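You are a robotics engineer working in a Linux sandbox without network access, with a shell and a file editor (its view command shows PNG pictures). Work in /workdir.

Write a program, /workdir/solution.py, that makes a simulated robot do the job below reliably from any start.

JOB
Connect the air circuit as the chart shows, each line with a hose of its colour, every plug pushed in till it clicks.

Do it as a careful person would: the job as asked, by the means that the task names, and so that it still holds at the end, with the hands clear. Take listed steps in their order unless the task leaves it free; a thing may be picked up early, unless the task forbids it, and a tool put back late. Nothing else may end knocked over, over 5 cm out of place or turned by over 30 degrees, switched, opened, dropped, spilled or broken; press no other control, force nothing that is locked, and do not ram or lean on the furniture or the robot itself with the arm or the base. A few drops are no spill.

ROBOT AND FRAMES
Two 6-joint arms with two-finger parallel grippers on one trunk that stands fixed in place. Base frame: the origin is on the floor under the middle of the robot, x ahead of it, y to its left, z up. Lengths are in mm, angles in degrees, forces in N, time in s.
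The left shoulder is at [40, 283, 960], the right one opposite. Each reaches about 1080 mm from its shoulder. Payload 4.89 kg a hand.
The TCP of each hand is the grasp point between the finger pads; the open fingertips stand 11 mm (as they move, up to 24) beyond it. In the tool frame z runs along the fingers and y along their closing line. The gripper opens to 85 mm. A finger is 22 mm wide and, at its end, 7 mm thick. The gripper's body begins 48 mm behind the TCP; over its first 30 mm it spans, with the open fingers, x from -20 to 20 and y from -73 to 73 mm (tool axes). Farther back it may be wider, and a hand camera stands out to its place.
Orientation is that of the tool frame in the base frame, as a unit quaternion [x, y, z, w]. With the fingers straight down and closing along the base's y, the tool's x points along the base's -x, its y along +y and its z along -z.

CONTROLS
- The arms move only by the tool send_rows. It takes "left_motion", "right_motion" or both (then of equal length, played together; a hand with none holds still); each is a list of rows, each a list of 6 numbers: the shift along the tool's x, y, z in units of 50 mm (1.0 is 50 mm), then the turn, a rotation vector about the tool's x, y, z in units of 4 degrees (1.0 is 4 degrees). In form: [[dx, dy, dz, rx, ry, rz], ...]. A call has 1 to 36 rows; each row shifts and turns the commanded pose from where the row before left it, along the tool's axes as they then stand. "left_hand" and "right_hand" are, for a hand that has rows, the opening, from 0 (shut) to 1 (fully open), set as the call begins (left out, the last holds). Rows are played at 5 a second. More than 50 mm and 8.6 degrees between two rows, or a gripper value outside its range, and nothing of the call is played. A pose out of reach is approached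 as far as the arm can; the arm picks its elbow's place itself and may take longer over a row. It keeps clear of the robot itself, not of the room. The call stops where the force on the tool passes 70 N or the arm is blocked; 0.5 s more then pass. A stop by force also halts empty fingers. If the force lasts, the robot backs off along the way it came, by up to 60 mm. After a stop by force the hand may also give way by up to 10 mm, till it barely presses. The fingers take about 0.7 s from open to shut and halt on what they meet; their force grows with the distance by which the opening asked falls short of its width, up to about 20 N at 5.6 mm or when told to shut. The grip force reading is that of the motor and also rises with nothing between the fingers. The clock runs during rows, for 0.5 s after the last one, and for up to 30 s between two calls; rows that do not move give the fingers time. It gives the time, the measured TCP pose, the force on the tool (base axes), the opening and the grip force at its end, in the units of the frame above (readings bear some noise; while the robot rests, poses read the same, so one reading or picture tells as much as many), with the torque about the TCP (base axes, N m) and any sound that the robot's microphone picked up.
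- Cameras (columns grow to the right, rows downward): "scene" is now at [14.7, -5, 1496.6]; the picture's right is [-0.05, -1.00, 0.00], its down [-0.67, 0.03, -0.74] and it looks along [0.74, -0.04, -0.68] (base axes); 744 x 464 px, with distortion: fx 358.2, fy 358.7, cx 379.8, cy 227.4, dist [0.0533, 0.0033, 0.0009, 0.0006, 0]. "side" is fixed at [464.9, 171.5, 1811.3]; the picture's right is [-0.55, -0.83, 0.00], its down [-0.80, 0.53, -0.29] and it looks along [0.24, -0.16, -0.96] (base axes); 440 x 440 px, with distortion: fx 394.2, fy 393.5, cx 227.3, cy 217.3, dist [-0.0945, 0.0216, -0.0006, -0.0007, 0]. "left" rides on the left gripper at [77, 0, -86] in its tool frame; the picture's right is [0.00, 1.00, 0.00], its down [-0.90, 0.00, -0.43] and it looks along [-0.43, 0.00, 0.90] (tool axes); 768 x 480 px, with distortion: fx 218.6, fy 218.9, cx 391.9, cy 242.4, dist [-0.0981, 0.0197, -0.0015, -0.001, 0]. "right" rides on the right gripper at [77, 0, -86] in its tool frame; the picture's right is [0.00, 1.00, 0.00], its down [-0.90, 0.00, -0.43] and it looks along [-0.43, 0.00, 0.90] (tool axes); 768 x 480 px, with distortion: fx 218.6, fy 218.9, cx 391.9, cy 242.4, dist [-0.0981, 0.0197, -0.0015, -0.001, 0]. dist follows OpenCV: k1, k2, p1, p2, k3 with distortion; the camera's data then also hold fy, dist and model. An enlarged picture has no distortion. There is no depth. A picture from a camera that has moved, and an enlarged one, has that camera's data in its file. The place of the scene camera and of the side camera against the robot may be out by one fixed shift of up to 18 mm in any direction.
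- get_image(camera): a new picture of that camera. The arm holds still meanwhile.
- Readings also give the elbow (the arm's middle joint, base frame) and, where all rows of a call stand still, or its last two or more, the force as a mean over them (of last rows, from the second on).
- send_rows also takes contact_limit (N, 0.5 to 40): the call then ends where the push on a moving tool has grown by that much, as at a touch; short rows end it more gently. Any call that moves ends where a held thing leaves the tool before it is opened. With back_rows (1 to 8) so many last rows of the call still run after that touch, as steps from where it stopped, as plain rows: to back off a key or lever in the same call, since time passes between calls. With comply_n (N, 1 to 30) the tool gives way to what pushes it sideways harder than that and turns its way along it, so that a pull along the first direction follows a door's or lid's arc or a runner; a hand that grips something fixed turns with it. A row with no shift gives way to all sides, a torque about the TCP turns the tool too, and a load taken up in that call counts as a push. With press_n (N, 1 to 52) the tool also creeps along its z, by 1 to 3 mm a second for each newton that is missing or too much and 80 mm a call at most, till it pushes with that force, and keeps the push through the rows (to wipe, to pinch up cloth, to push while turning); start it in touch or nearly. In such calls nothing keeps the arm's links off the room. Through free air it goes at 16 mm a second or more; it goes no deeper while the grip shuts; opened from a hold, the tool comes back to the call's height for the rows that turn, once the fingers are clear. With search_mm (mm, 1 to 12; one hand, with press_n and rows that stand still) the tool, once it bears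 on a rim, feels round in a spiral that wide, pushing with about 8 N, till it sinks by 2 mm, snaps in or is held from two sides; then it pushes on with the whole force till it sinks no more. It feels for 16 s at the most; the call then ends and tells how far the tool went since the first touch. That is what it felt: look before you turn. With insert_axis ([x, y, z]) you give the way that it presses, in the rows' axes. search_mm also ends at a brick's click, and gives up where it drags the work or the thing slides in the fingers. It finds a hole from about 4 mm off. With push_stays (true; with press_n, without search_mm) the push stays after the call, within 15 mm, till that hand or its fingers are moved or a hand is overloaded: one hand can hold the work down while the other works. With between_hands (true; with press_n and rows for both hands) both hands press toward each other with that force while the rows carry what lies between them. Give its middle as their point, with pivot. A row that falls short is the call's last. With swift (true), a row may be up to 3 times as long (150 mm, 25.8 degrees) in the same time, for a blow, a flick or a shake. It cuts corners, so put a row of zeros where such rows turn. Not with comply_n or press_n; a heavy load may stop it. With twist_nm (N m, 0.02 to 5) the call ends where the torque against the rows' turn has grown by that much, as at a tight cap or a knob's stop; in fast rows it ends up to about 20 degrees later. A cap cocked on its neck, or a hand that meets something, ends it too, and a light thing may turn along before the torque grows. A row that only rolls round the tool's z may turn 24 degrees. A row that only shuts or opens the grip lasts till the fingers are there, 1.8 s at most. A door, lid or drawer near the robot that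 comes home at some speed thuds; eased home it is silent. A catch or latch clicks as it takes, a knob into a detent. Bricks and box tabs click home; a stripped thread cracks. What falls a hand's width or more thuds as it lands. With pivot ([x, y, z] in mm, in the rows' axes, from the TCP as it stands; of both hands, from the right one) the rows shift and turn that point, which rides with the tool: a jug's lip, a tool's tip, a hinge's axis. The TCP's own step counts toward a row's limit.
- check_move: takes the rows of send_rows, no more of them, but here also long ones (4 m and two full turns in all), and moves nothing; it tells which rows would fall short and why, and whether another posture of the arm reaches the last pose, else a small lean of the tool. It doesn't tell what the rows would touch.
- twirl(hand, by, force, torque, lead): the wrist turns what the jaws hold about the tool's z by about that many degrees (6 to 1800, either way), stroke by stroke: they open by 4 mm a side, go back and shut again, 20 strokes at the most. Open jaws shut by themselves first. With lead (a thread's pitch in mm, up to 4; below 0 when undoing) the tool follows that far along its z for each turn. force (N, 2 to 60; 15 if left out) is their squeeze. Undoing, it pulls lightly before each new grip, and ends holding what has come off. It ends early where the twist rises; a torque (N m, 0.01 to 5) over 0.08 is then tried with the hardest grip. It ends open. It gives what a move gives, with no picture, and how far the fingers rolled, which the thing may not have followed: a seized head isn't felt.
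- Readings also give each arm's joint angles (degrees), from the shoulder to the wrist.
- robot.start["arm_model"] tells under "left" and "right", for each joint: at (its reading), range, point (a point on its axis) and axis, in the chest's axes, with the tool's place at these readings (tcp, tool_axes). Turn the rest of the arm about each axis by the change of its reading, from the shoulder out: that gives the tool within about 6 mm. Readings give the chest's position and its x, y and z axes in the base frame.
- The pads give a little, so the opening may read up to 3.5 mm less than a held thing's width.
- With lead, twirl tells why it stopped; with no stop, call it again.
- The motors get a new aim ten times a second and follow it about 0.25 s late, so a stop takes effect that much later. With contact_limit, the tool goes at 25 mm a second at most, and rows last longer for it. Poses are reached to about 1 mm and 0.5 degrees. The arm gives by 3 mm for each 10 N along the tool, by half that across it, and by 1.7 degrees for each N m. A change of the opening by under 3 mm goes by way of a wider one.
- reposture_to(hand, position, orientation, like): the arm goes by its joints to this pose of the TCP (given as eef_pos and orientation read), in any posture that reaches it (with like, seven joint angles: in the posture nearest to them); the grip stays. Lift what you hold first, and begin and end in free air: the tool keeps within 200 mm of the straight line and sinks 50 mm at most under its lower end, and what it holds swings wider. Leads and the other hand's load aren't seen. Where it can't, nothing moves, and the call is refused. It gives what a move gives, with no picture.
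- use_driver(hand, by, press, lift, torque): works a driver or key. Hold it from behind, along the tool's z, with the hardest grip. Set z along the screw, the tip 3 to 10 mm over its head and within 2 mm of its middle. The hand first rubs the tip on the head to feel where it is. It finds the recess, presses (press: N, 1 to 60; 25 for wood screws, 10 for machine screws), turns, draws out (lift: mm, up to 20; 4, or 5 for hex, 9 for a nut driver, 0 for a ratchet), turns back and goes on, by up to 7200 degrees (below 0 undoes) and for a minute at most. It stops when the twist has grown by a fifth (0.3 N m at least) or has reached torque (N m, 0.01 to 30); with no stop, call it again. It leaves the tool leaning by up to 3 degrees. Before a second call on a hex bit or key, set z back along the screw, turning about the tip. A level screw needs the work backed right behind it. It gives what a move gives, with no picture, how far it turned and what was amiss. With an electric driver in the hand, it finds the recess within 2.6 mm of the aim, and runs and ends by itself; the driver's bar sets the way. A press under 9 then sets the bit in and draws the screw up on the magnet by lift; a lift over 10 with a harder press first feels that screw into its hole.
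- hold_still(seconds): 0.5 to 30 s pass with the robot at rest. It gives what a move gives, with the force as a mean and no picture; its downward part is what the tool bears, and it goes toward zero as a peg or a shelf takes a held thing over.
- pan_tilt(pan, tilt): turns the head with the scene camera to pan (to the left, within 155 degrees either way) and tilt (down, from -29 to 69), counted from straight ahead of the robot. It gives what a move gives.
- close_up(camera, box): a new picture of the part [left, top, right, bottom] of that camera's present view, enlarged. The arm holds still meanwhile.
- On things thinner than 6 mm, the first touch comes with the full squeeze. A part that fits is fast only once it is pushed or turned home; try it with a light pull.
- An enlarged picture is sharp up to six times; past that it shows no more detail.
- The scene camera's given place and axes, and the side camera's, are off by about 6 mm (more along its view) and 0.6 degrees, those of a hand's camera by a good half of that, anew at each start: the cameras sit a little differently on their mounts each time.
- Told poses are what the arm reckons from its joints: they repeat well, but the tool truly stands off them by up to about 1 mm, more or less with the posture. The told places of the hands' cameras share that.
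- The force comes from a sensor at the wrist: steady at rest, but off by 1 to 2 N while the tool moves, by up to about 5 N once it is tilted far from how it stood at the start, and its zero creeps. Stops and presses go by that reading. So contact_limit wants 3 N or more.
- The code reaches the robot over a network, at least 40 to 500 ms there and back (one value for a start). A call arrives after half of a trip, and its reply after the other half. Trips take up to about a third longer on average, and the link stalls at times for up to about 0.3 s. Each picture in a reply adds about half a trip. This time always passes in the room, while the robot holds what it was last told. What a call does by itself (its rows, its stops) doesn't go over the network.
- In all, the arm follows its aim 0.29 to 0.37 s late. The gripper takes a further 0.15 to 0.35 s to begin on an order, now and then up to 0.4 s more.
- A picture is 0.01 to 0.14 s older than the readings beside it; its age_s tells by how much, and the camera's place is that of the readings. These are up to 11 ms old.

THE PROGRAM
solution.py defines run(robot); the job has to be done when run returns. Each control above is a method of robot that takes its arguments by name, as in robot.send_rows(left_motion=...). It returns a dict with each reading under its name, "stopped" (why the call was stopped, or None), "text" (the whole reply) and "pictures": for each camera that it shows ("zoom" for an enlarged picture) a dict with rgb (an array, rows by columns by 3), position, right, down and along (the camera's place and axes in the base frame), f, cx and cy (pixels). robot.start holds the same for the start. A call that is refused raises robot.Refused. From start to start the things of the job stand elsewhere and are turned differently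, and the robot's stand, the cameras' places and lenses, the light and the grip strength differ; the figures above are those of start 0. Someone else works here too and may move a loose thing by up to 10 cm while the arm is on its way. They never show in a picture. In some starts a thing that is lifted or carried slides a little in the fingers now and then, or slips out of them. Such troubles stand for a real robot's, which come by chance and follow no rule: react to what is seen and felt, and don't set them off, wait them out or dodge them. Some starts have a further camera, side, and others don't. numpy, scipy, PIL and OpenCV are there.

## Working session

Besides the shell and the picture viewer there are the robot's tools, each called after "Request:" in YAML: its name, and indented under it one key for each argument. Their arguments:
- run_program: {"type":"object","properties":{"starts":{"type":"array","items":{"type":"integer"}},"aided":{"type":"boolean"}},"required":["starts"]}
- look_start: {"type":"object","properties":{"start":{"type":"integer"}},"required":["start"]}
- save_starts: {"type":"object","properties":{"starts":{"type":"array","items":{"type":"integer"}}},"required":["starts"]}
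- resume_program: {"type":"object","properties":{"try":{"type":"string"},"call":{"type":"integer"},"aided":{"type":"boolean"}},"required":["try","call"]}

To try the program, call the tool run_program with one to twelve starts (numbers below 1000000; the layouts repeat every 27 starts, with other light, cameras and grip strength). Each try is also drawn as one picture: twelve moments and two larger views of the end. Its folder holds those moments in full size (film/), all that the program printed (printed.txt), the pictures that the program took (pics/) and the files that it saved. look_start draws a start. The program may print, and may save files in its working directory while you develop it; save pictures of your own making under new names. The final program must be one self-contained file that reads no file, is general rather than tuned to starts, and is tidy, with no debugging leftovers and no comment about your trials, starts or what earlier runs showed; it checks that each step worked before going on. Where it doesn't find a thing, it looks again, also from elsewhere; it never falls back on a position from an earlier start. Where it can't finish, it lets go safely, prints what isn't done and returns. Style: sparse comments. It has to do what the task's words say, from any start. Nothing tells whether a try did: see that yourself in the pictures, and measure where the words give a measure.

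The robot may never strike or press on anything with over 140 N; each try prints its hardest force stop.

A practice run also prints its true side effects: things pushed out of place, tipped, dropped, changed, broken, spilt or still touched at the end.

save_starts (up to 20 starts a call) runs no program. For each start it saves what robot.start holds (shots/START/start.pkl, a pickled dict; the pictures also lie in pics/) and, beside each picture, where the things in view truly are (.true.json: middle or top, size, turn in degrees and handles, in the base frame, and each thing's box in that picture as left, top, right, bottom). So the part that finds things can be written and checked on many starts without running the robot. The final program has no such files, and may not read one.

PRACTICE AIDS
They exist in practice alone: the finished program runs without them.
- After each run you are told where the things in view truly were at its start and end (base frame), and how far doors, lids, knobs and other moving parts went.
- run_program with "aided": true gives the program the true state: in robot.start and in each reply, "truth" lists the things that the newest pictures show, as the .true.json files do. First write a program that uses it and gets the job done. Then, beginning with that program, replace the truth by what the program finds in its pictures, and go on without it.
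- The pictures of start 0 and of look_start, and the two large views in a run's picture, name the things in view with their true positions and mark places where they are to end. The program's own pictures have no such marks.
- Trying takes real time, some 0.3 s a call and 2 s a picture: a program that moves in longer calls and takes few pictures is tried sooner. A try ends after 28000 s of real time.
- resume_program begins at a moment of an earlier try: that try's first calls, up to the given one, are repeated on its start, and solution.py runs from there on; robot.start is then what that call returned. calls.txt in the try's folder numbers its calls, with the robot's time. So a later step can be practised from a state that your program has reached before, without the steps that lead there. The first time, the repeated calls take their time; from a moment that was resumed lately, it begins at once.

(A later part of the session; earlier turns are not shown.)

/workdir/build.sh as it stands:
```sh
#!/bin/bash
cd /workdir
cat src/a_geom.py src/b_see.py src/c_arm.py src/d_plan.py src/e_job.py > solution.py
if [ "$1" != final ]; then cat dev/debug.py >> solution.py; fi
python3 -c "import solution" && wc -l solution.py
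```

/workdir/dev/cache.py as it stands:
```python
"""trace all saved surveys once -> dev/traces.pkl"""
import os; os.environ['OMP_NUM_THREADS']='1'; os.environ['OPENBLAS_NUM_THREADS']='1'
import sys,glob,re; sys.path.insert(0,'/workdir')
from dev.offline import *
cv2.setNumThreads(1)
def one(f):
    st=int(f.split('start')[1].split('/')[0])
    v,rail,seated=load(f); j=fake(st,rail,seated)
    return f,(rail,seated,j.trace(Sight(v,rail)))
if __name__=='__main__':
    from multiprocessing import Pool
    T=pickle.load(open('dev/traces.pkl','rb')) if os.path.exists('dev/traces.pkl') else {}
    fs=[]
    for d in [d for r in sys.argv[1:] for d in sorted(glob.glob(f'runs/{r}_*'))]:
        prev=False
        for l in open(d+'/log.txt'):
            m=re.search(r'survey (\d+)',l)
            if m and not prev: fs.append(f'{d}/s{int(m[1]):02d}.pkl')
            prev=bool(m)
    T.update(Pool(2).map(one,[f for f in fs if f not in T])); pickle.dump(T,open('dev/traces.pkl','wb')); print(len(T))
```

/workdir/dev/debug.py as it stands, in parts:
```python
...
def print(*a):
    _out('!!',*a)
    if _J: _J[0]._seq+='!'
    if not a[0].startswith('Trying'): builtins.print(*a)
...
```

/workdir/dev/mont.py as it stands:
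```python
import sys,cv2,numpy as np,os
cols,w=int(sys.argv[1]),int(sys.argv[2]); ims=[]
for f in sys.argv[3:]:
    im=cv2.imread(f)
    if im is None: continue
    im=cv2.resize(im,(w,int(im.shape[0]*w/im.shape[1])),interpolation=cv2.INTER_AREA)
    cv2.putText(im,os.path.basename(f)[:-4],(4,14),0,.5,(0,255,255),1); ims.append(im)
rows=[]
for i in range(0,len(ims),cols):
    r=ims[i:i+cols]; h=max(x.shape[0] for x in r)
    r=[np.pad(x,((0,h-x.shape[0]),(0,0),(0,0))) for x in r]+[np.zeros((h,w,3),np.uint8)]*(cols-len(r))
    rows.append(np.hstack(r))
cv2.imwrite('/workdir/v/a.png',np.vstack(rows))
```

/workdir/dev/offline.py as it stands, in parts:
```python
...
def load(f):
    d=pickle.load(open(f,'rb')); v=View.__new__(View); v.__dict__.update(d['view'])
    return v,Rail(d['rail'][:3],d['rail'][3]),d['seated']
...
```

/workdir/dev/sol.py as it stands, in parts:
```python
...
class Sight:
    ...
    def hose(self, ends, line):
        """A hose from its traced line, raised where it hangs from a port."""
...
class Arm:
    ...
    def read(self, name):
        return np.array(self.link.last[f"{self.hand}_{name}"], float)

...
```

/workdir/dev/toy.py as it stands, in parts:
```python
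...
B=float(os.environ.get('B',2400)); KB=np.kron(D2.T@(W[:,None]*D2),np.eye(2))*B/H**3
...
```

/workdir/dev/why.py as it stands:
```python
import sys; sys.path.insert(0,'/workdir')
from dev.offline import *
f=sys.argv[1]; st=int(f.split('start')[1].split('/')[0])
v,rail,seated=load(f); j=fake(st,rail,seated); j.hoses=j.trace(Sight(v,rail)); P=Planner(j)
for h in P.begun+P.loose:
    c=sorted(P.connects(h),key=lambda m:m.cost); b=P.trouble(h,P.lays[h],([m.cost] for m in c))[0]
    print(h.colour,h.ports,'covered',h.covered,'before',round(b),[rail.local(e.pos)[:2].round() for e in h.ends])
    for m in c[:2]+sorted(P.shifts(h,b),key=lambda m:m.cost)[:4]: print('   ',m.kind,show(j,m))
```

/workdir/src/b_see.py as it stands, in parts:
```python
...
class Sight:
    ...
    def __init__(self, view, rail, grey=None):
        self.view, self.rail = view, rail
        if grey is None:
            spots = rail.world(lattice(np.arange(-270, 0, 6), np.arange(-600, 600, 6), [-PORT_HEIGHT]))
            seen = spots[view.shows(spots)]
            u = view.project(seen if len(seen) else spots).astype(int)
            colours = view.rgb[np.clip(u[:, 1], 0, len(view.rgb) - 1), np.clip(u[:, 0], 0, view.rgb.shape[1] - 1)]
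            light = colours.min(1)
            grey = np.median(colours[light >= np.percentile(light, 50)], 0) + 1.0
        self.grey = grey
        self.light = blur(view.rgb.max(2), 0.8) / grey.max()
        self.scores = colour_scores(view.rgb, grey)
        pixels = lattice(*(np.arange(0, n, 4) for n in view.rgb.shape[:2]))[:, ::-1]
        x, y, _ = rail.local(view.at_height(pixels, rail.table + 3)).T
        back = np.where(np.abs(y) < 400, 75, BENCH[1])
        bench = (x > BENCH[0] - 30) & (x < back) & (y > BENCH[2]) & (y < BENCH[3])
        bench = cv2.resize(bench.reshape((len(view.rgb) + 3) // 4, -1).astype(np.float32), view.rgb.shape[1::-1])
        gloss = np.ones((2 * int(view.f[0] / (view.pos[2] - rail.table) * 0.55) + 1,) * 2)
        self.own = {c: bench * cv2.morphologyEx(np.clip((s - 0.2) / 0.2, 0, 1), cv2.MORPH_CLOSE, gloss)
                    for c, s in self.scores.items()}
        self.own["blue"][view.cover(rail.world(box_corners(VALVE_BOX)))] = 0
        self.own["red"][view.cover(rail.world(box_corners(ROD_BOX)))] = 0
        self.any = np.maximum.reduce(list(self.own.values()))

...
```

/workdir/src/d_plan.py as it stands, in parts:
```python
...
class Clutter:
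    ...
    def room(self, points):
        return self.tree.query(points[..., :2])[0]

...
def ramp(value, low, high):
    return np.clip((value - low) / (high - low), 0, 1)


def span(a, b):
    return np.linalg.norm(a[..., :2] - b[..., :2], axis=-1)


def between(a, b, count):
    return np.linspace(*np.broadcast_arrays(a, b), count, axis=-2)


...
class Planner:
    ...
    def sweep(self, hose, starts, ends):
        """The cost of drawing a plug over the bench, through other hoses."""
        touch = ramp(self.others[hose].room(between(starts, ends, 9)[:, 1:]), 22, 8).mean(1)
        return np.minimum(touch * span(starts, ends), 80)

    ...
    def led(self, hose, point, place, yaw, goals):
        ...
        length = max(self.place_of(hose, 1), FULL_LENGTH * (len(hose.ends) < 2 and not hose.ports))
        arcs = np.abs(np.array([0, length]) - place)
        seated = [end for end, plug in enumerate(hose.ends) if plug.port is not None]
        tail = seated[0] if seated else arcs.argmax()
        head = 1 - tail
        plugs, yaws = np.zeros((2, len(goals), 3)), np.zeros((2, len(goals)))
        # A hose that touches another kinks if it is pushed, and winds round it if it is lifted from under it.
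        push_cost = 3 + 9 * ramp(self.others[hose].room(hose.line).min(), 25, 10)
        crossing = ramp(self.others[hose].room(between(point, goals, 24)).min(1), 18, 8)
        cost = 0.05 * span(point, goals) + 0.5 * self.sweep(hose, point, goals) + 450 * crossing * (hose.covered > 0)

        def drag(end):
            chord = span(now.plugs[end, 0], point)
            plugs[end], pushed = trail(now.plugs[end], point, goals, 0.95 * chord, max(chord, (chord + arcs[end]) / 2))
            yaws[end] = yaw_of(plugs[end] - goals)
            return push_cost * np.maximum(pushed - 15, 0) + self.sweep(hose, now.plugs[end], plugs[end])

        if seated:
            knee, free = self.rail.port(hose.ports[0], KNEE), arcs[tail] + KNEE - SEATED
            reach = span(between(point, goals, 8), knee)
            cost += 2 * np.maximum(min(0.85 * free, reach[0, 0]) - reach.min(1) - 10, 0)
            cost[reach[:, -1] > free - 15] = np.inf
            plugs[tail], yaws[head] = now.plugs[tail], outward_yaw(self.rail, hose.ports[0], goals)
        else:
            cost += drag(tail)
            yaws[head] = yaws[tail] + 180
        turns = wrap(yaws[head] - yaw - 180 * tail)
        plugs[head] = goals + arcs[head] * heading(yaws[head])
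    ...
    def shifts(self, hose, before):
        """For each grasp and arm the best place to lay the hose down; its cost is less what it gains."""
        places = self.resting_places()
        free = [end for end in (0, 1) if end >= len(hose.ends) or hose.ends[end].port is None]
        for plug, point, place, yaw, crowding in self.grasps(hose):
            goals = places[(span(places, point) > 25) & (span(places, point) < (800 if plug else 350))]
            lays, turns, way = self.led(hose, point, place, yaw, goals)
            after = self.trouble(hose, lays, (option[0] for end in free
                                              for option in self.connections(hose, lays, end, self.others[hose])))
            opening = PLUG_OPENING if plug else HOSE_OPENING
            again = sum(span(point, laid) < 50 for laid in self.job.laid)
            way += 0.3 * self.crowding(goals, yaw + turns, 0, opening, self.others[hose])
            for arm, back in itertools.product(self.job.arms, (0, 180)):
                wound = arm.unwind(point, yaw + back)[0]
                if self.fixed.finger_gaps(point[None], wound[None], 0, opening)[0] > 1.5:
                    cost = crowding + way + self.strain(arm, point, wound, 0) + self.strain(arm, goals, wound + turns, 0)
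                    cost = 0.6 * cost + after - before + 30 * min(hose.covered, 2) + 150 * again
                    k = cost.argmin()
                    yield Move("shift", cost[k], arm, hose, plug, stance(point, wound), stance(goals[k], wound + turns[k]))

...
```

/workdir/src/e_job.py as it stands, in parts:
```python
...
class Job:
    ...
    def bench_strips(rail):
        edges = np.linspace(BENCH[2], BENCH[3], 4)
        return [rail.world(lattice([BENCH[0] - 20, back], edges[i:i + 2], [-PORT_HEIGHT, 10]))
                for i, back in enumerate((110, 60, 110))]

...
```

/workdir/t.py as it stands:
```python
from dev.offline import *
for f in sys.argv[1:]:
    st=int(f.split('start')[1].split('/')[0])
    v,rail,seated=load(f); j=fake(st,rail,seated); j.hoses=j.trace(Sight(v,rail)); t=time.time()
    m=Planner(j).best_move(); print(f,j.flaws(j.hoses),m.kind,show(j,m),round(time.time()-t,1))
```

View /workdir/v/a.png

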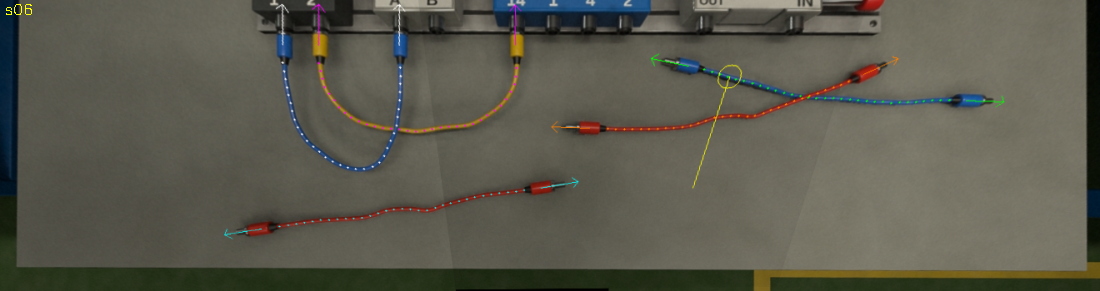

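```bash
cd /workdir; sed -i 's/450 \* crossing/1000 * crossing/' src/d_plan.py; cp dev/traces.pkl dev/traces_old.pkl; rm dev/traces.pkl; python3 dev/cache.py 014 015; python3 - <<'E'
from dev.offline import *
A=pickle.load(open('dev/traces_old.pkl','rb')); B=pickle.load(open('dev/traces.pkl','rb'))
sig=lambda H:sorted((h.colour[0],len(h.ends),round(len(h.line)/8)) for h in H)
n=0
for f in A:
    a,b=A[f][2],B[f][2]
    if sorted((h.colour,len(h.ends)) for h in a)!=sorted((h.colour,len(h.ends)) for h in b): print(f,sig(a),sig(b))
    n+=len(b)!=5 or any(len(h.ends)<2 for h in b)
print(n,len(B))
E
python3 dev/toy.py "range(27)" | awk '{printf "%s:%s:%s ",$1,$2,$3}'; ./build.sh
```

```text
290
runs/014_start0/s03.pkl [('b', 2, 8), ('b', 2, 8), ('r', 2, 8), ('r', 2, 8), ('y', 2, 8)] [('b', 2, 8), ('b', 2, 8), ('r', 2, 8), ('r', 2, 8), ('y', 1, 8)]
runs/014_start0/s08.pkl [('b', 2, 8), ('b', 2, 8), ('r', 2, 8), ('r', 2, 8), ('y', 2, 8)] [('b', 2, 8), ('b', 2, 8), ('r', 2, 8), ('r', 2, 8), ('y', 1, 8)]
runs/014_start0/s10.pkl [('b', 2, 8), ('b', 2, 8), ('r', 2, 8), ('r', 2, 8), ('y', 2, 8)] [('b', 2, 8), ('b', 2, 8), ('r', 2, 8), ('r', 2, 8)]
runs/014_start0/s22.pkl [('b', 2, 8), ('b', 2, 8), ('r', 2, 8), ('r', 2, 8), ('y', 2, 8)] [('b', 2, 8), ('b', 2, 8), ('r', 2, 8), ('r', 2, 8)]
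runs/014_start0/s25.pkl [('b', 2, 8), ('b', 2, 8), ('r', 2, 8), ('r', 2, 8), ('y', 2, 8)] [('b', 2, 8), ('b', 2, 8), ('r', 2, 8), ('r', 2, 8), ('y', 1, 8)]
runs/014_start0/s26.pkl [('b', 2, 8), ('b', 2, 8), ('r', 2, 8), ('r', 2, 8), ('y', 2, 8)] [('b', 2, 8), ('b', 2, 8), ('r', 2, 8), ('r', 2, 8), ('y', 1, 8)]
runs/014_start0/s27.pkl [('b', 2, 8), ('b', 2, 8), ('r', 2, 8), ('r', 2, 8), ('y', 2, 8)] [('b', 2, 8), ('b', 2, 8), ('r', 2, 8), ('r', 2, 8), ('y', 1, 8)]
runs/014_start12/s01.pkl [('b', 2, 8), ('b', 2, 8), ('r', 2, 8), ('r', 2, 8), ('y', 2, 8)] [('b', 2, 8), ('b', 2, 8), ('r', 2, 8), ('r', 2, 8)]
runs/014_start12/s02.pkl [('b', 2, 8), ('b', 2, 8), ('r', 2, 8), ('r', 2, 8), ('y', 2, 8)] [('b', 2, 8), ('b', 2, 8), ('r', 2, 8), ('r', 2, 8)]
runs/014_start12/s03.pkl [('b', 2, 8), ('b', 2, 8), ('r', 2, 8), ('r', 2, 8), ('y', 2, 8)] [('b', 2, 8), ('b', 2, 8), ('r', 2, 8), ('r', 2, 8), ('y', 1, 8)]
runs/014_start15/s05.pkl [('b', 2, 8), ('b', 2, 8), ('r', 2, 8), ('r', 2, 8), ('y', 2, 8)] [('b', 2, 8), ('b', 2, 8), ('r', 2, 8), ('r', 2, 8)]
runs/014_start16/s02.pkl [('b', 2, 8), ('b', 2, 8), ('r', 2, 8), ('r', 2, 8), ('y', 2, 8)] [('b', 2, 8), ('b', 2, 8), ('r', 2, 8), ('r', 2, 8)]
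runs/014_start4/s01.pkl [('b', 2, 8), ('b', 2, 8), ('r', 2, 8), ('r', 2, 8), ('y', 2, 8)] [('b', 2, 8), ('b', 2, 8), ('r', 2, 8), ('r', 2, 8)]
runs/014_start4/s02.pkl [('b', 2, 8), ('b', 2, 8), ('r', 2, 8), ('r', 2, 8), ('y', 2, 8)] [('b', 2, 8), ('b', 2, 8), ('r', 2, 8), ('r', 2, 8)]
runs/014_start4/s03.pkl [('b', 2, 8), ('b', 2, 8), ('r', 2, 8), ('r', 2, 8), ('y', 2, 8)] [('b', 2, 8), ('b', 2, 8), ('r', 2, 8), ('r', 2, 8)]
runs/014_start4/s04.pkl [('b', 2, 8), ('b', 2, 8), ('r', 2, 8), ('r', 2, 8), ('y', 2, 8)] [('b', 2, 8), ('b', 2, 8), ('r', 2, 8), ('r', 2, 8)]
runs/014_start4/s05.pkl [('b', 2, 8), ('b', 2, 8), ('r', 2, 8), ('r', 2, 8), ('y', 2, 8)] [('b', 2, 8), ('b', 2, 8), ('r', 2, 8), ('r', 2, 8)]
runs/015_start1000/s07.pkl [('b', 2, 8), ('b', 2, 8), ('r', 2, 8), ('r', 2, 8), ('y', 2, 8)] [('b', 2, 8), ('b', 2, 8), ('r', 2, 8), ('r', 2, 8)]
runs/015_start1000/s08.pkl [('b', 2, 8), ('b', 2, 8), ('r', 2, 8), ('r', 2, 8), ('y', 2, 8)] [('b', 2, 8), ('b', 2, 8), ('r', 2, 8), ('r', 2, 8), ('y', 1, 8)]
runs/015_start13517/s01.pkl [('b', 2, 8), ('b', 2, 8), ('r', 2, 8), ('r', 2, 8), ('y', 2, 8)] [('b', 2, 8), ('b', 2, 8), ('r', 2, 8), ('r', 2, 8)]
runs/015_start13517/s02.pkl [('b', 2, 8), ('b', 2, 8), ('r', 2, 8), ('r', 2, 8), ('y', 2, 8)] [('b', 2, 8), ('b', 2, 8), ('r', 2, 8), ('r', 2, 8)]
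runs/015_start13517/s03.pkl [('b', 2, 8), ('b', 2, 8), ('r', 2, 8), ('r', 2, 8), ('y', 2, 8)] [('b', 2, 8), ('b', 2, 8), ('r', 2, 8), ('r', 2, 8)]
runs/015_start13517/s04.pkl [('b', 2, 8), ('b', 2, 8), ('r', 2, 8), ('r', 2, 8), ('y', 2, 8)] [('b', 2, 8), ('b', 2, 8), ('r', 2, 8), ('r', 2, 8), ('y', 1, 8)]
runs/015_start2027/s01.pkl [('b', 2, 8), ('b', 2, 8), ('r', 2, 8), ('r', 2, 8), ('y', 2, 8)] [('b', 2, 8), ('b', 2, 8), ('r', 2, 8), ('r', 2, 8)]
runs/015_start2027/s02.pkl [('b', 2, 8), ('b', 2, 8), ('r', 2, 8), ('r', 2, 8), ('y', 2, 8)] [('b', 2, 8), ('b', 2, 8), ('r', 2, 8), ('r', 2, 8), ('y', 1, 8)]
runs/015_start3000/s01.pkl [('b', 2, 8), ('b', 2, 8), ('r', 2, 8), ('r', 2, 8), ('y', 2, 8)] [('b', 2, 8), ('b', 2, 8), ('r', 2, 8), ('r', 2, 8)]
runs/015_start3000/s02.pkl [('b', 2, 8), ('b', 2, 8), ('r', 2, 8), ('r', 2, 8), ('y', 2, 8)] [('b', 2, 8), ('b', 2, 8), ('r', 2, 8), ('r', 2, 8)]
runs/015_start3000/s03.pkl [('b', 2, 8), ('b', 2, 8), ('r', 2, 8), ('r', 2, 8), ('y', 2, 8)] [('b', 2, 8), ('b', 2, 8), ('r', 2, 8), ('r', 2, 8)]
runs/015_start3000/s04.pkl [('b', 2, 8), ('b', 2, 8), ('r', 2, 8), ('r', 2, 8), ('y', 2, 8)] [('b', 2, 8), ('b', 2, 8), ('r', 2, 8), ('r', 2, 8)]
runs/015_start3000/s05.pkl [('b', 2, 8), ('b', 2, 8), ('r', 2, 8), ('r', 2, 8), ('y', 2, 8)] [('b', 2, 8), ('b', 2, 8), ('r', 2, 8), ('r', 2, 8)]
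runs/015_start3000/s06.pkl [('b', 2, 8), ('b', 2, 8), ('r', 2, 8), ('r', 2, 8), ('y', 2, 8)] [('b', 2, 8), ('b', 2, 8), ('r', 2, 8), ('r', 2, 8)]
runs/015_start3000/s07.pkl [('b', 2, 8), ('b', 2, 8), ('r', 2, 8), ('r', 2, 8), ('y', 2, 8)] [('b', 2, 8), ('b', 2, 8), ('r', 2, 8), ('r', 2, 8)]
runs/015_start5002/s08.pkl [('b', 2, 8), ('b', 2, 8), ('r', 1, 7), ('r', 2, 8), ('y', 2, 8)] [('b', 2, 8), ('b', 2, 8), ('r', 1, 7), ('r', 2, 8)]
runs/015_start5002/s11.pkl [('b', 2, 8), ('b', 2, 8), ('r', 2, 8), ('r', 2, 8), ('y', 2, 8)] [('b', 2, 8), ('b', 2, 8), ('r', 2, 8), ('r', 2, 8), ('y', 1, 8)]
runs/015_start5002/s21.pkl [('b', 2, 8), ('b', 2, 8), ('r', 2, 8), ('r', 2, 8), ('y', 2, 8)] [('b', 2, 8), ('b', 2, 8), ('r', 2, 8), ('r', 2, 8), ('y', 1, 0), ('y', 2, 8)]
runs/015_start6002/s01.pkl [('b', 2, 8), ('b', 2, 8), ('r', 2, 8), ('r', 2, 8), ('y', 2, 8)] [('b', 2, 8), ('b', 2, 8), ('r', 2, 8), ('r', 2, 8)]
runs/015_start6002/s02.pkl [('b', 2, 8), ('b', 2, 8), ('r', 2, 8), ('r', 2, 8), ('y', 2, 8)] [('b', 2, 8), ('b', 2, 8), ('r', 2, 8), ('r', 2, 8)]
runs/015_start6002/s03.pkl [('b', 2, 8), ('b', 2, 8), ('r', 2, 8), ('r', 2, 8), ('y', 2, 8)] [('b', 2, 8), ('b', 2, 8), ('r', 2, 8), ('r', 2, 8)]
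runs/015_start6002/s04.pkl [('b', 2, 8), ('b', 2, 8), ('r', 2, 8), ('r', 2, 8), ('y', 2, 8)] [('b', 2, 8), ('b', 2, 8), ('r', 2, 8), ('r', 2, 8), ('y', 1, 8)]
runs/015_start8110/s08.pkl [('b', 2, 8), ('b', 2, 8), ('r', 1, 8), ('r', 2, 8), ('y', 2, 8)] [('b', 2, 8), ('b', 2, 8), ('r', 2, 8), ('r', 2, 8), ('y', 2, 8)]
runs/015_start8110/s11.pkl [('b', 2, 8), ('b', 2, 8), ('r', 1, 8), ('r', 2, 8), ('y', 2, 8)] [('b', 2, 8), ('b', 2, 8), ('r', 2, 8), ('r', 2, 8), ('y', 2, 8)]
runs/015_start8110/s14.pkl [('b', 2, 8), ('b', 2, 8), ('r', 1, 8), ('r', 2, 8), ('y', 2, 8)] [('b', 2, 8), ('b', 2, 8), ('r', 2, 7), ('r', 2, 8), ('y', 2, 8)]
runs/015_start8110/s18.pkl [('b', 2, 8), ('b', 2, 8), ('r', 1, 4), ('r', 2, 8), ('y', 2, 8)] [('b', 2, 8), ('b', 2, 8), ('r', 2, 7), ('r', 2, 8), ('y', 2, 8)]
runs/015_start8110/s21.pkl [('b', 2, 8), ('b', 2, 8), ('r', 1, 4), ('r', 2, 8), ('y', 2, 8)] [('b', 2, 8), ('b', 2, 8), ('r', 2, 7), ('r', 2, 8), ('y', 2, 8)]
runs/015_start8110/s24.pkl [('b', 2, 8), ('b', 2, 8), ('r', 2, 6), ('r', 2, 8), ('y', 2, 8)] [('b', 2, 8), ('b', 2, 8), ('r', 1, 3), ('r', 2, 4), ('r', 2, 8), ('y', 2, 8)]
43 290
0:ok:17 1:ok:11 2:ok:13 3:ok:17 4:ok:15 5:ok:10 6:ok:16 7:ok:13 8:ok:12 9:ok:17 10:ok:13 11:ok:13 12:ok:16 13:ok:11 14:ok:15 15:ok:16 16:ok:12 17:ok:10 18:ok:17 19:ok:12 20:ok:17 21:ok:13 22:ok:11 23:ok:10 24:ok:12 25:ok:15 26:ok:14 1822 solution.py
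```

```bash
cd /workdir; sed -i 's/(x > BENCH\[0\] - 30)/(x > BENCH[0])/' src/b_see.py; sed -i 's/lattice(\[BENCH\[0\] - 20, back\]/lattice([BENCH[0] - 10, back]/' src/e_job.py; cp dev/traces_old.pkl dev/traces.pkl; ./build.sh; python3 -c "
for k,l in enumerate([14,18,19,21,22,23,24,26,10,0,12,25]): print(l+27*(700+k*937),end=', ')"; grep -E "FLAWS" runs/015_start5002/log.txt | cut -c1-170; python3 dev/mont.py 2 840 runs/015_start5002/s{02,03,04,07,08,11,15,17}.png
```

```text
1822 solution.py
18914, 44217, 69517, 94818, 120118, 145418, 170718, 196019, 221302, 246591, 271902, 297214, [102] survey 2 FLAWS [('b', [1.23, 1.22], 305, 0), ('b', [1.22, 1.08], 305, 0), ('y', [1.22, 1.23], 310, 0), ('r', [1.2, 1.17], 310, 0), ('r', [1.23], 275, 0)]
[112] survey 3 FLAWS [('b', [1.05, 1.23], 305, 0), ('b', [1.2, 1.21], 305, 0), ('y', [1.21, 1.19], 310, 0), ('r', [1.18, 1.22], 305, 0), ('r', [1.24], 275, 0)]
[118] survey 4 FLAWS [('b', [1.25, 1.23], 310, 0), ('b', [1.24, 1.22], 305, 0), ('y', [1.24, 1.24], 310, 0), ('r', [1.25, 1.23], 305, 0), ('r', [1.24], 300, 0)]
[162] survey 5 FLAWS [('b', [0, 1.21], 325, 0), ('b', [0.98, 1.22], 305, 0), ('y', [1.2, 1.23], 310, 0), ('r', [1.12, 1.21], 305, 0), ('r', [1.23], 275, 0)]
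[172] survey 6 FLAWS [('b', [0, 1.25], 325, 0), ('b', [1.22, 1.19], 305, 0), ('y', [1.22, 1.2], 310, 0), ('r', [1.18, 1.17], 310, 0), ('r', [1.24], 275, 0)]
[178] survey 7 FLAWS [('b', [0, 1.25], 335, 0), ('b', [1.25, 1.23], 305, 0), ('y', [1.23, 1.25], 310, 0), ('r', [1.21, 1.24], 305, 0), ('r', [1.24], 300, 0)]
[228] survey 8 FLAWS [('b', [0, 2], 330, 0), ('b', [1.02, 1.22], 305, 0), ('y', [1.21, 1.16], 310, 0), ('r', [1.2, 1.22], 305, 0), ('r', [1.24], 270, 0)]
[238] survey 9 FLAWS [('b', [0, 2], 325, 0), ('b', [1.22, 1.11], 305, 0), ('y', [1.22, 1.22], 315, 0), ('r', [1.18, 1.21], 310, 0), ('r', [1.24], 275, 0)]
[244] survey 10 FLAWS [('b', [2, 0], 345, 0), ('b', [1.24, 1.25], 305, 0), ('y', [1.24, 1.24], 310, 0), ('r', [1.24, 1.24], 305, 0), ('r', [1.25], 300, 0)]
```

View /workdir/v/a.png

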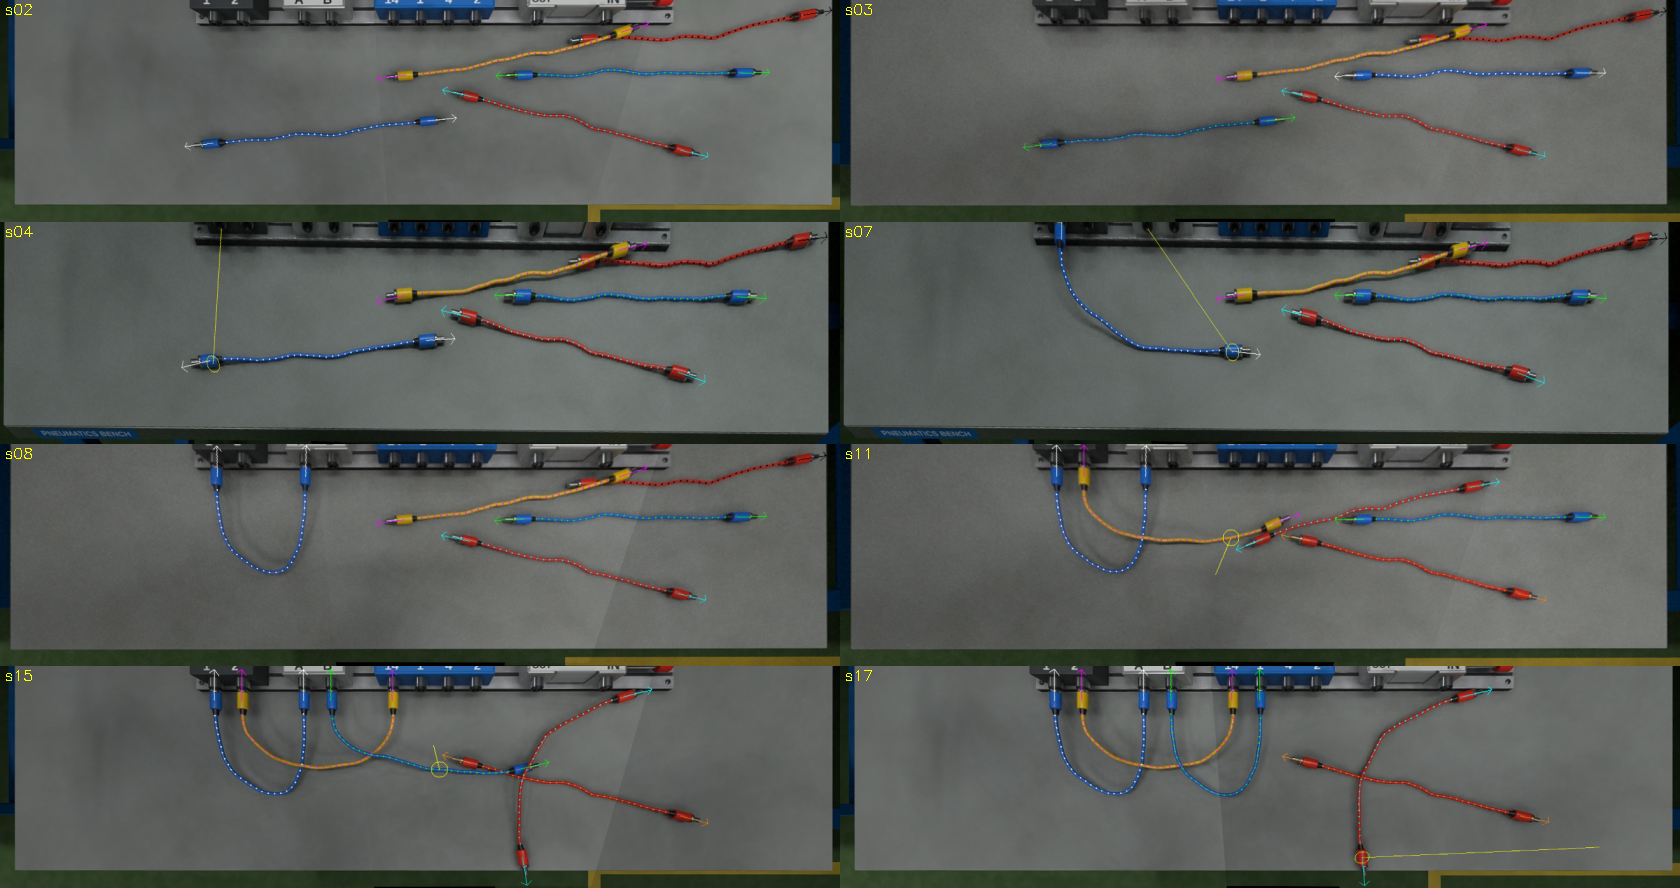

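```bash
cd /workdir; sed -n 2,5p runs/015_start5002/log.txt | cut -c1-200; python3 dev/why.py runs/015_start5002/s01.pkl | sed 's/array//g' | cut -c1-170;  python3 dev/mont.py 1 1100 runs/015_start5002/s01.png
```

```text
[42] survey 1  [('b', [1.24, 1.21], 305, 0), ('b', [1.05, 1.22], 310, 0), ('y', [1.2, 1.25], 305, 0), ('r', [1.25, 1.24], 305, 2), ('r', [1.21, 1.22], 310, 0)]
[42] MOVE shift right red plug [] [-63.  23.] -99.0 -> (array([  25., -570.]), -85.0) cost -468
[54]   aim [0.8 1.7 0.9 1.8 0. ] z 7.9 pitch 1.2
[102] survey 2 FLAWS [('b', [1.23, 1.22], 305, 0), ('b', [1.22, 1.08], 305, 0), ('y', [1.22, 1.23], 310, 0), ('r', [1.2, 1.17], 310, 0), ('r', [1.23], 275, 0)]
blue [] covered 0 before 745 [([-175.,  344.]), ([-140.,    8.])]
    connect ('right', 'blue', 'plug', ([-140.1,    8.3,  -31. ]), ([-82.,  15.]), 5, 1350.0)
    connect ('left', 'blue', 'plug', ([-140.1,    8.3,  -31. ]), ([-82.,  15.]), 5, 1364.0)
    shift ('right', 'blue', 'plug', ([-140.1,    8.3,  -31. ]), ([-82.,   0.]), (([-195.,    0.,  -31.]), ([-93.4,   0. ])), -143.0)
    shift ('right', 'blue', 'plug', ([-140.1,    8.3,  -31. ]), ([98.,  0.]), (([-195.,    0.,  -31.]), ([86.6,  0. ])), -143.0)
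    shift ('left', 'blue', 'plug', ([-140.1,    8.3,  -31. ]), ([-82.,   0.]), (([-195.,   30.,  -31.]), ([-93.6,   0. ])), -139.0)
    shift ('left', 'blue', 'plug', ([-140.1,    8.3,  -31. ]), ([98.,  0.]), (([-195.,   30.,  -31.]), ([86.4,  0. ])), -139.0)
blue [] covered 0 before 885 [([ -68., -144.]), ([ -64., -483.])]
    connect ('right', 'blue', 'plug', ([ -68. , -144.1,  -31. ]), ([90.3, 15. ]), 3, 2101.0)
    connect ('right', 'blue', 'plug', ([ -68. , -144.1,  -31. ]), ([90.3, 15. ]), 2, 2383.0)
    shift ('right', 'blue', 'plug', ([ -68. , -144.1,  -31. ]), ([-89.7,   0. ]), (([-195., -150.,  -31.]), ([-68.5,   0. ])), -184.0)
    shift ('right', 'blue', 'plug', ([ -68. , -144.1,  -31. ]), ([90.3,  0. ]), (([-195., -150.,  -31.]), ([111.5,   0. ])), -184.0)
    shift ('right', 'blue', 'hose', ([ -67. , -185.5,  -33. ]), ([-92.7,   0. ]), (([-175., -180.,  -31.]), ([-69.7,   0. ])), -165.0)
    shift ('right', 'blue', 'hose', ([ -67. , -185.5,  -33. ]), ([87.3,  0. ]), (([-175., -180.,  -31.]), ([110.3,   0. ])), -165.0)
yellow [] covered 0 before 1021 [([-39., 139.]), ([-93., 470.])]
    connect ('left', 'yellow', 'plug', ([-93. , 470.3, -31. ]), ([102.5,  15. ]), 1, 1756.0)
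    connect ('left', 'yellow', 'plug', ([-39.4, 138.8, -31. ]), ([-78.2,  15. ]), 4, 2043.0)
    shift ('left', 'yellow', 'plug', ([-93. , 470.3, -31. ]), ([102.5,   0. ]), (([-235.,  600.,  -31.]), ([115.,   0.])), -252.0)
    shift ('left', 'yellow', 'plug', ([-93. , 470.3, -31. ]), ([-77.5,   0. ]), (([-235.,  600.,  -31.]), ([-65.,   0.])), -252.0)
    shift ('left', 'yellow', 'hose', ([-82., 400., -33.]), ([95.7,  0. ]), (([-175.,  480.,  -31.]), ([113.2,   0. ])), -133.0)
    shift ('left', 'yellow', 'hose', ([-82., 400., -33.]), ([-84.3,   0. ]), (([-175.,  480.,  -31.]), ([-66.8,   0. ])), -133.0)
red [] covered 2 before 1282 [([-18., 357.]), ([-63.,  23.])]
    connect ('right', 'red', 'plug', ([-63.1,  22.9, -31. ]), ([-99.,  15.]), 8, 1493.0)
    connect ('right', 'red', 'plug', ([-63.1,  22.9, -31. ]), ([-99.,  15.]), 9, 1858.0)
    shift ('right', 'red', 'plug', ([-63.1,  22.9, -31. ]), ([-99.,   0.]), (([   5., -570.,  -31.]), ([-86.2,   0. ])), -465.0)
    shift ('right', 'red', 'plug', ([-63.1,  22.9, -31. ]), ([81.,  0.]), (([   5., -570.,  -31.]), ([93.8,  0. ])), -465.0)
    shift ('left', 'red', 'plug', ([-63.1,  22.9, -31. ]), ([-99.,   0.]), (([-235., -150.,  -31.]), ([-116.,    0.])), -25.0)
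    shift ('left', 'red', 'plug', ([-63.1,  22.9, -31. ]), ([81.,  0.]), (([-235., -150.,  -31.]), ([64.,  0.])), -25.0)
red [] covered 0 before 891 [([-102.,  -59.]), ([-186., -388.])]
    connect ('right', 'red', 'plug', ([-102.1,  -58.9,  -31. ]), ([77.1, 15. ]), 6, 610.0)
    connect ('right', 'red', 'plug', ([-102.1,  -58.9,  -31. ]), ([77.1, 15. ]), 7, 722.0)
    shift ('right', 'red', 'plug', ([-102.1,  -58.9,  -31. ]), ([-102.9,    0. ]), (([-195.,  -60.,  -31.]), ([-88.5,   0. ])), -288.0)
    shift ('right', 'red', 'plug', ([-102.1,  -58.9,  -31. ]), ([77.1,  0. ]), (([-195.,  -60.,  -31.]), ([91.5,  0. ])), -288.0)
    shift ('right', 'red', 'hose', ([-111.4,  -98.3,  -33. ]), ([-107.9,    0. ]), (([-195.,  -90.,  -31.]), ([-88.3,   0. ])), -264.0)
    shift ('right', 'red', 'hose', ([-111.4,  -98.3,  -33. ]), ([72.1,  0. ]), (([-195.,  -90.,  -31.]), ([91.7,  0. ])), -264.0)
```

View /workdir/v/a.png

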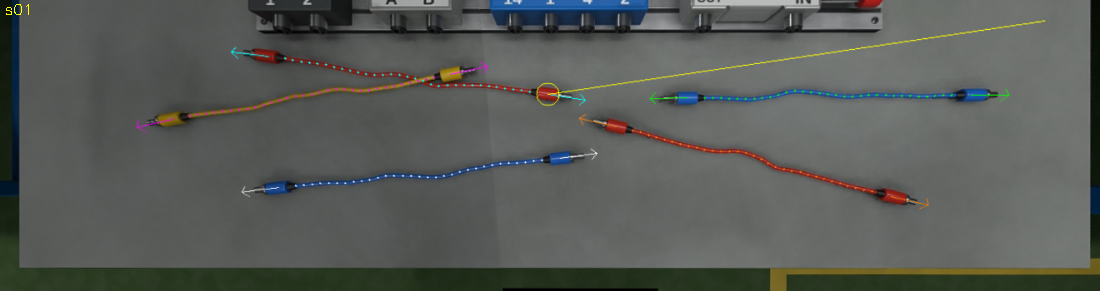

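```bash
cd /workdir; python3 - <<'E'
def sub(f,a,b):
    s=open(f).read(); assert s.count(a)==1,(f,a,s.count(a)); open(f,'w').write(s.replace(a,b))
P='src/d_plan.py'
sub(P,'''        crossing = ramp(self.others[hose].room(between(point, goals, 24)).min(1), 18, 8)
        cost = 0.05 * span(point, goals) + 0.5 * self.sweep(hose, point, goals) + 1000 * crossing * (hose.covered > 0)
''','''        way = between(point, goals, 24)
        cost = (0.05 * span(point, goals) + 0.5 * self.sweep(hose, point, goals)
                + 200 * ramp(self.fixed.room(way[:, 5:]).min(1), 35, 10))
        if hose.covered:
            cost += 150 + 0.25 * span(point, goals) + 1000 * ramp(self.others[hose].room(way).min(1), 18, 8)
''')
sub(P,"reach = span(between(point, goals, 8), knee)","reach = span(way, knee)")
sub(P," + 30 * min(hose.covered, 2) + 150 * again"," + 150 * again")
E
python3 t.py runs/015_start5002/s01.pkl runs/015_start8110/s06.pkl runs/014_start15/s1[45].pkl | cut -c1-200; python3 dev/toy.py "range(27)" | awk '{printf "%s:%s:%s ",$1,$2,$3}'; ./build.sh
```

```text
runs/015_start5002/s01.pkl 0 shift ('right', 'red', 'plug', array([-63.1,  22.9, -31. ]), array([-99.,   0.]), (array([ -15., -540.,  -31.]), array([-87.8,   0. ])), -329.0) 2.2
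runs/015_start8110/s06.pkl 0 shift ('right', 'red', 'plug', array([-103.7,  -26.8,  -31. ]), array([88.3,  0. ]), (array([-235., -120.,  -31.]), array([129.3,   0. ])), -346.0) 1.4
runs/014_start15/s14.pkl 0 shift ('left', 'red', 'hose', array([-161.5,  317.4,  -33. ]), array([109.4,   0. ]), (array([-215.,  330.,  -31.]), array([95.8,  0. ])), -702.0) 0.3
runs/014_start15/s15.pkl 0 shift ('left', 'red', 'hose', array([-187.3,  251.5,  -33. ]), array([-20.6,   0. ]), (array([-215.,  240.,  -31.]), array([-83.1,   0. ])), -708.0) 0.3
0:ok:17 1:ok:11 2:ok:13 3:ok:17 4:ok:15 5:ok:10 6:ok:16 7:ok:13 8:ok:12 9:ok:17 10:ok:13 11:ok:13 12:ok:16 13:ok:11 14:ok:15 15:ok:16 16:ok:12 17:ok:10 18:ok:17 19:ok:12 20:ok:17 21:ok:13 22:ok:11 23:ok:10 24:ok:12 25:ok:15 26:ok:14 1825 solution.py
```

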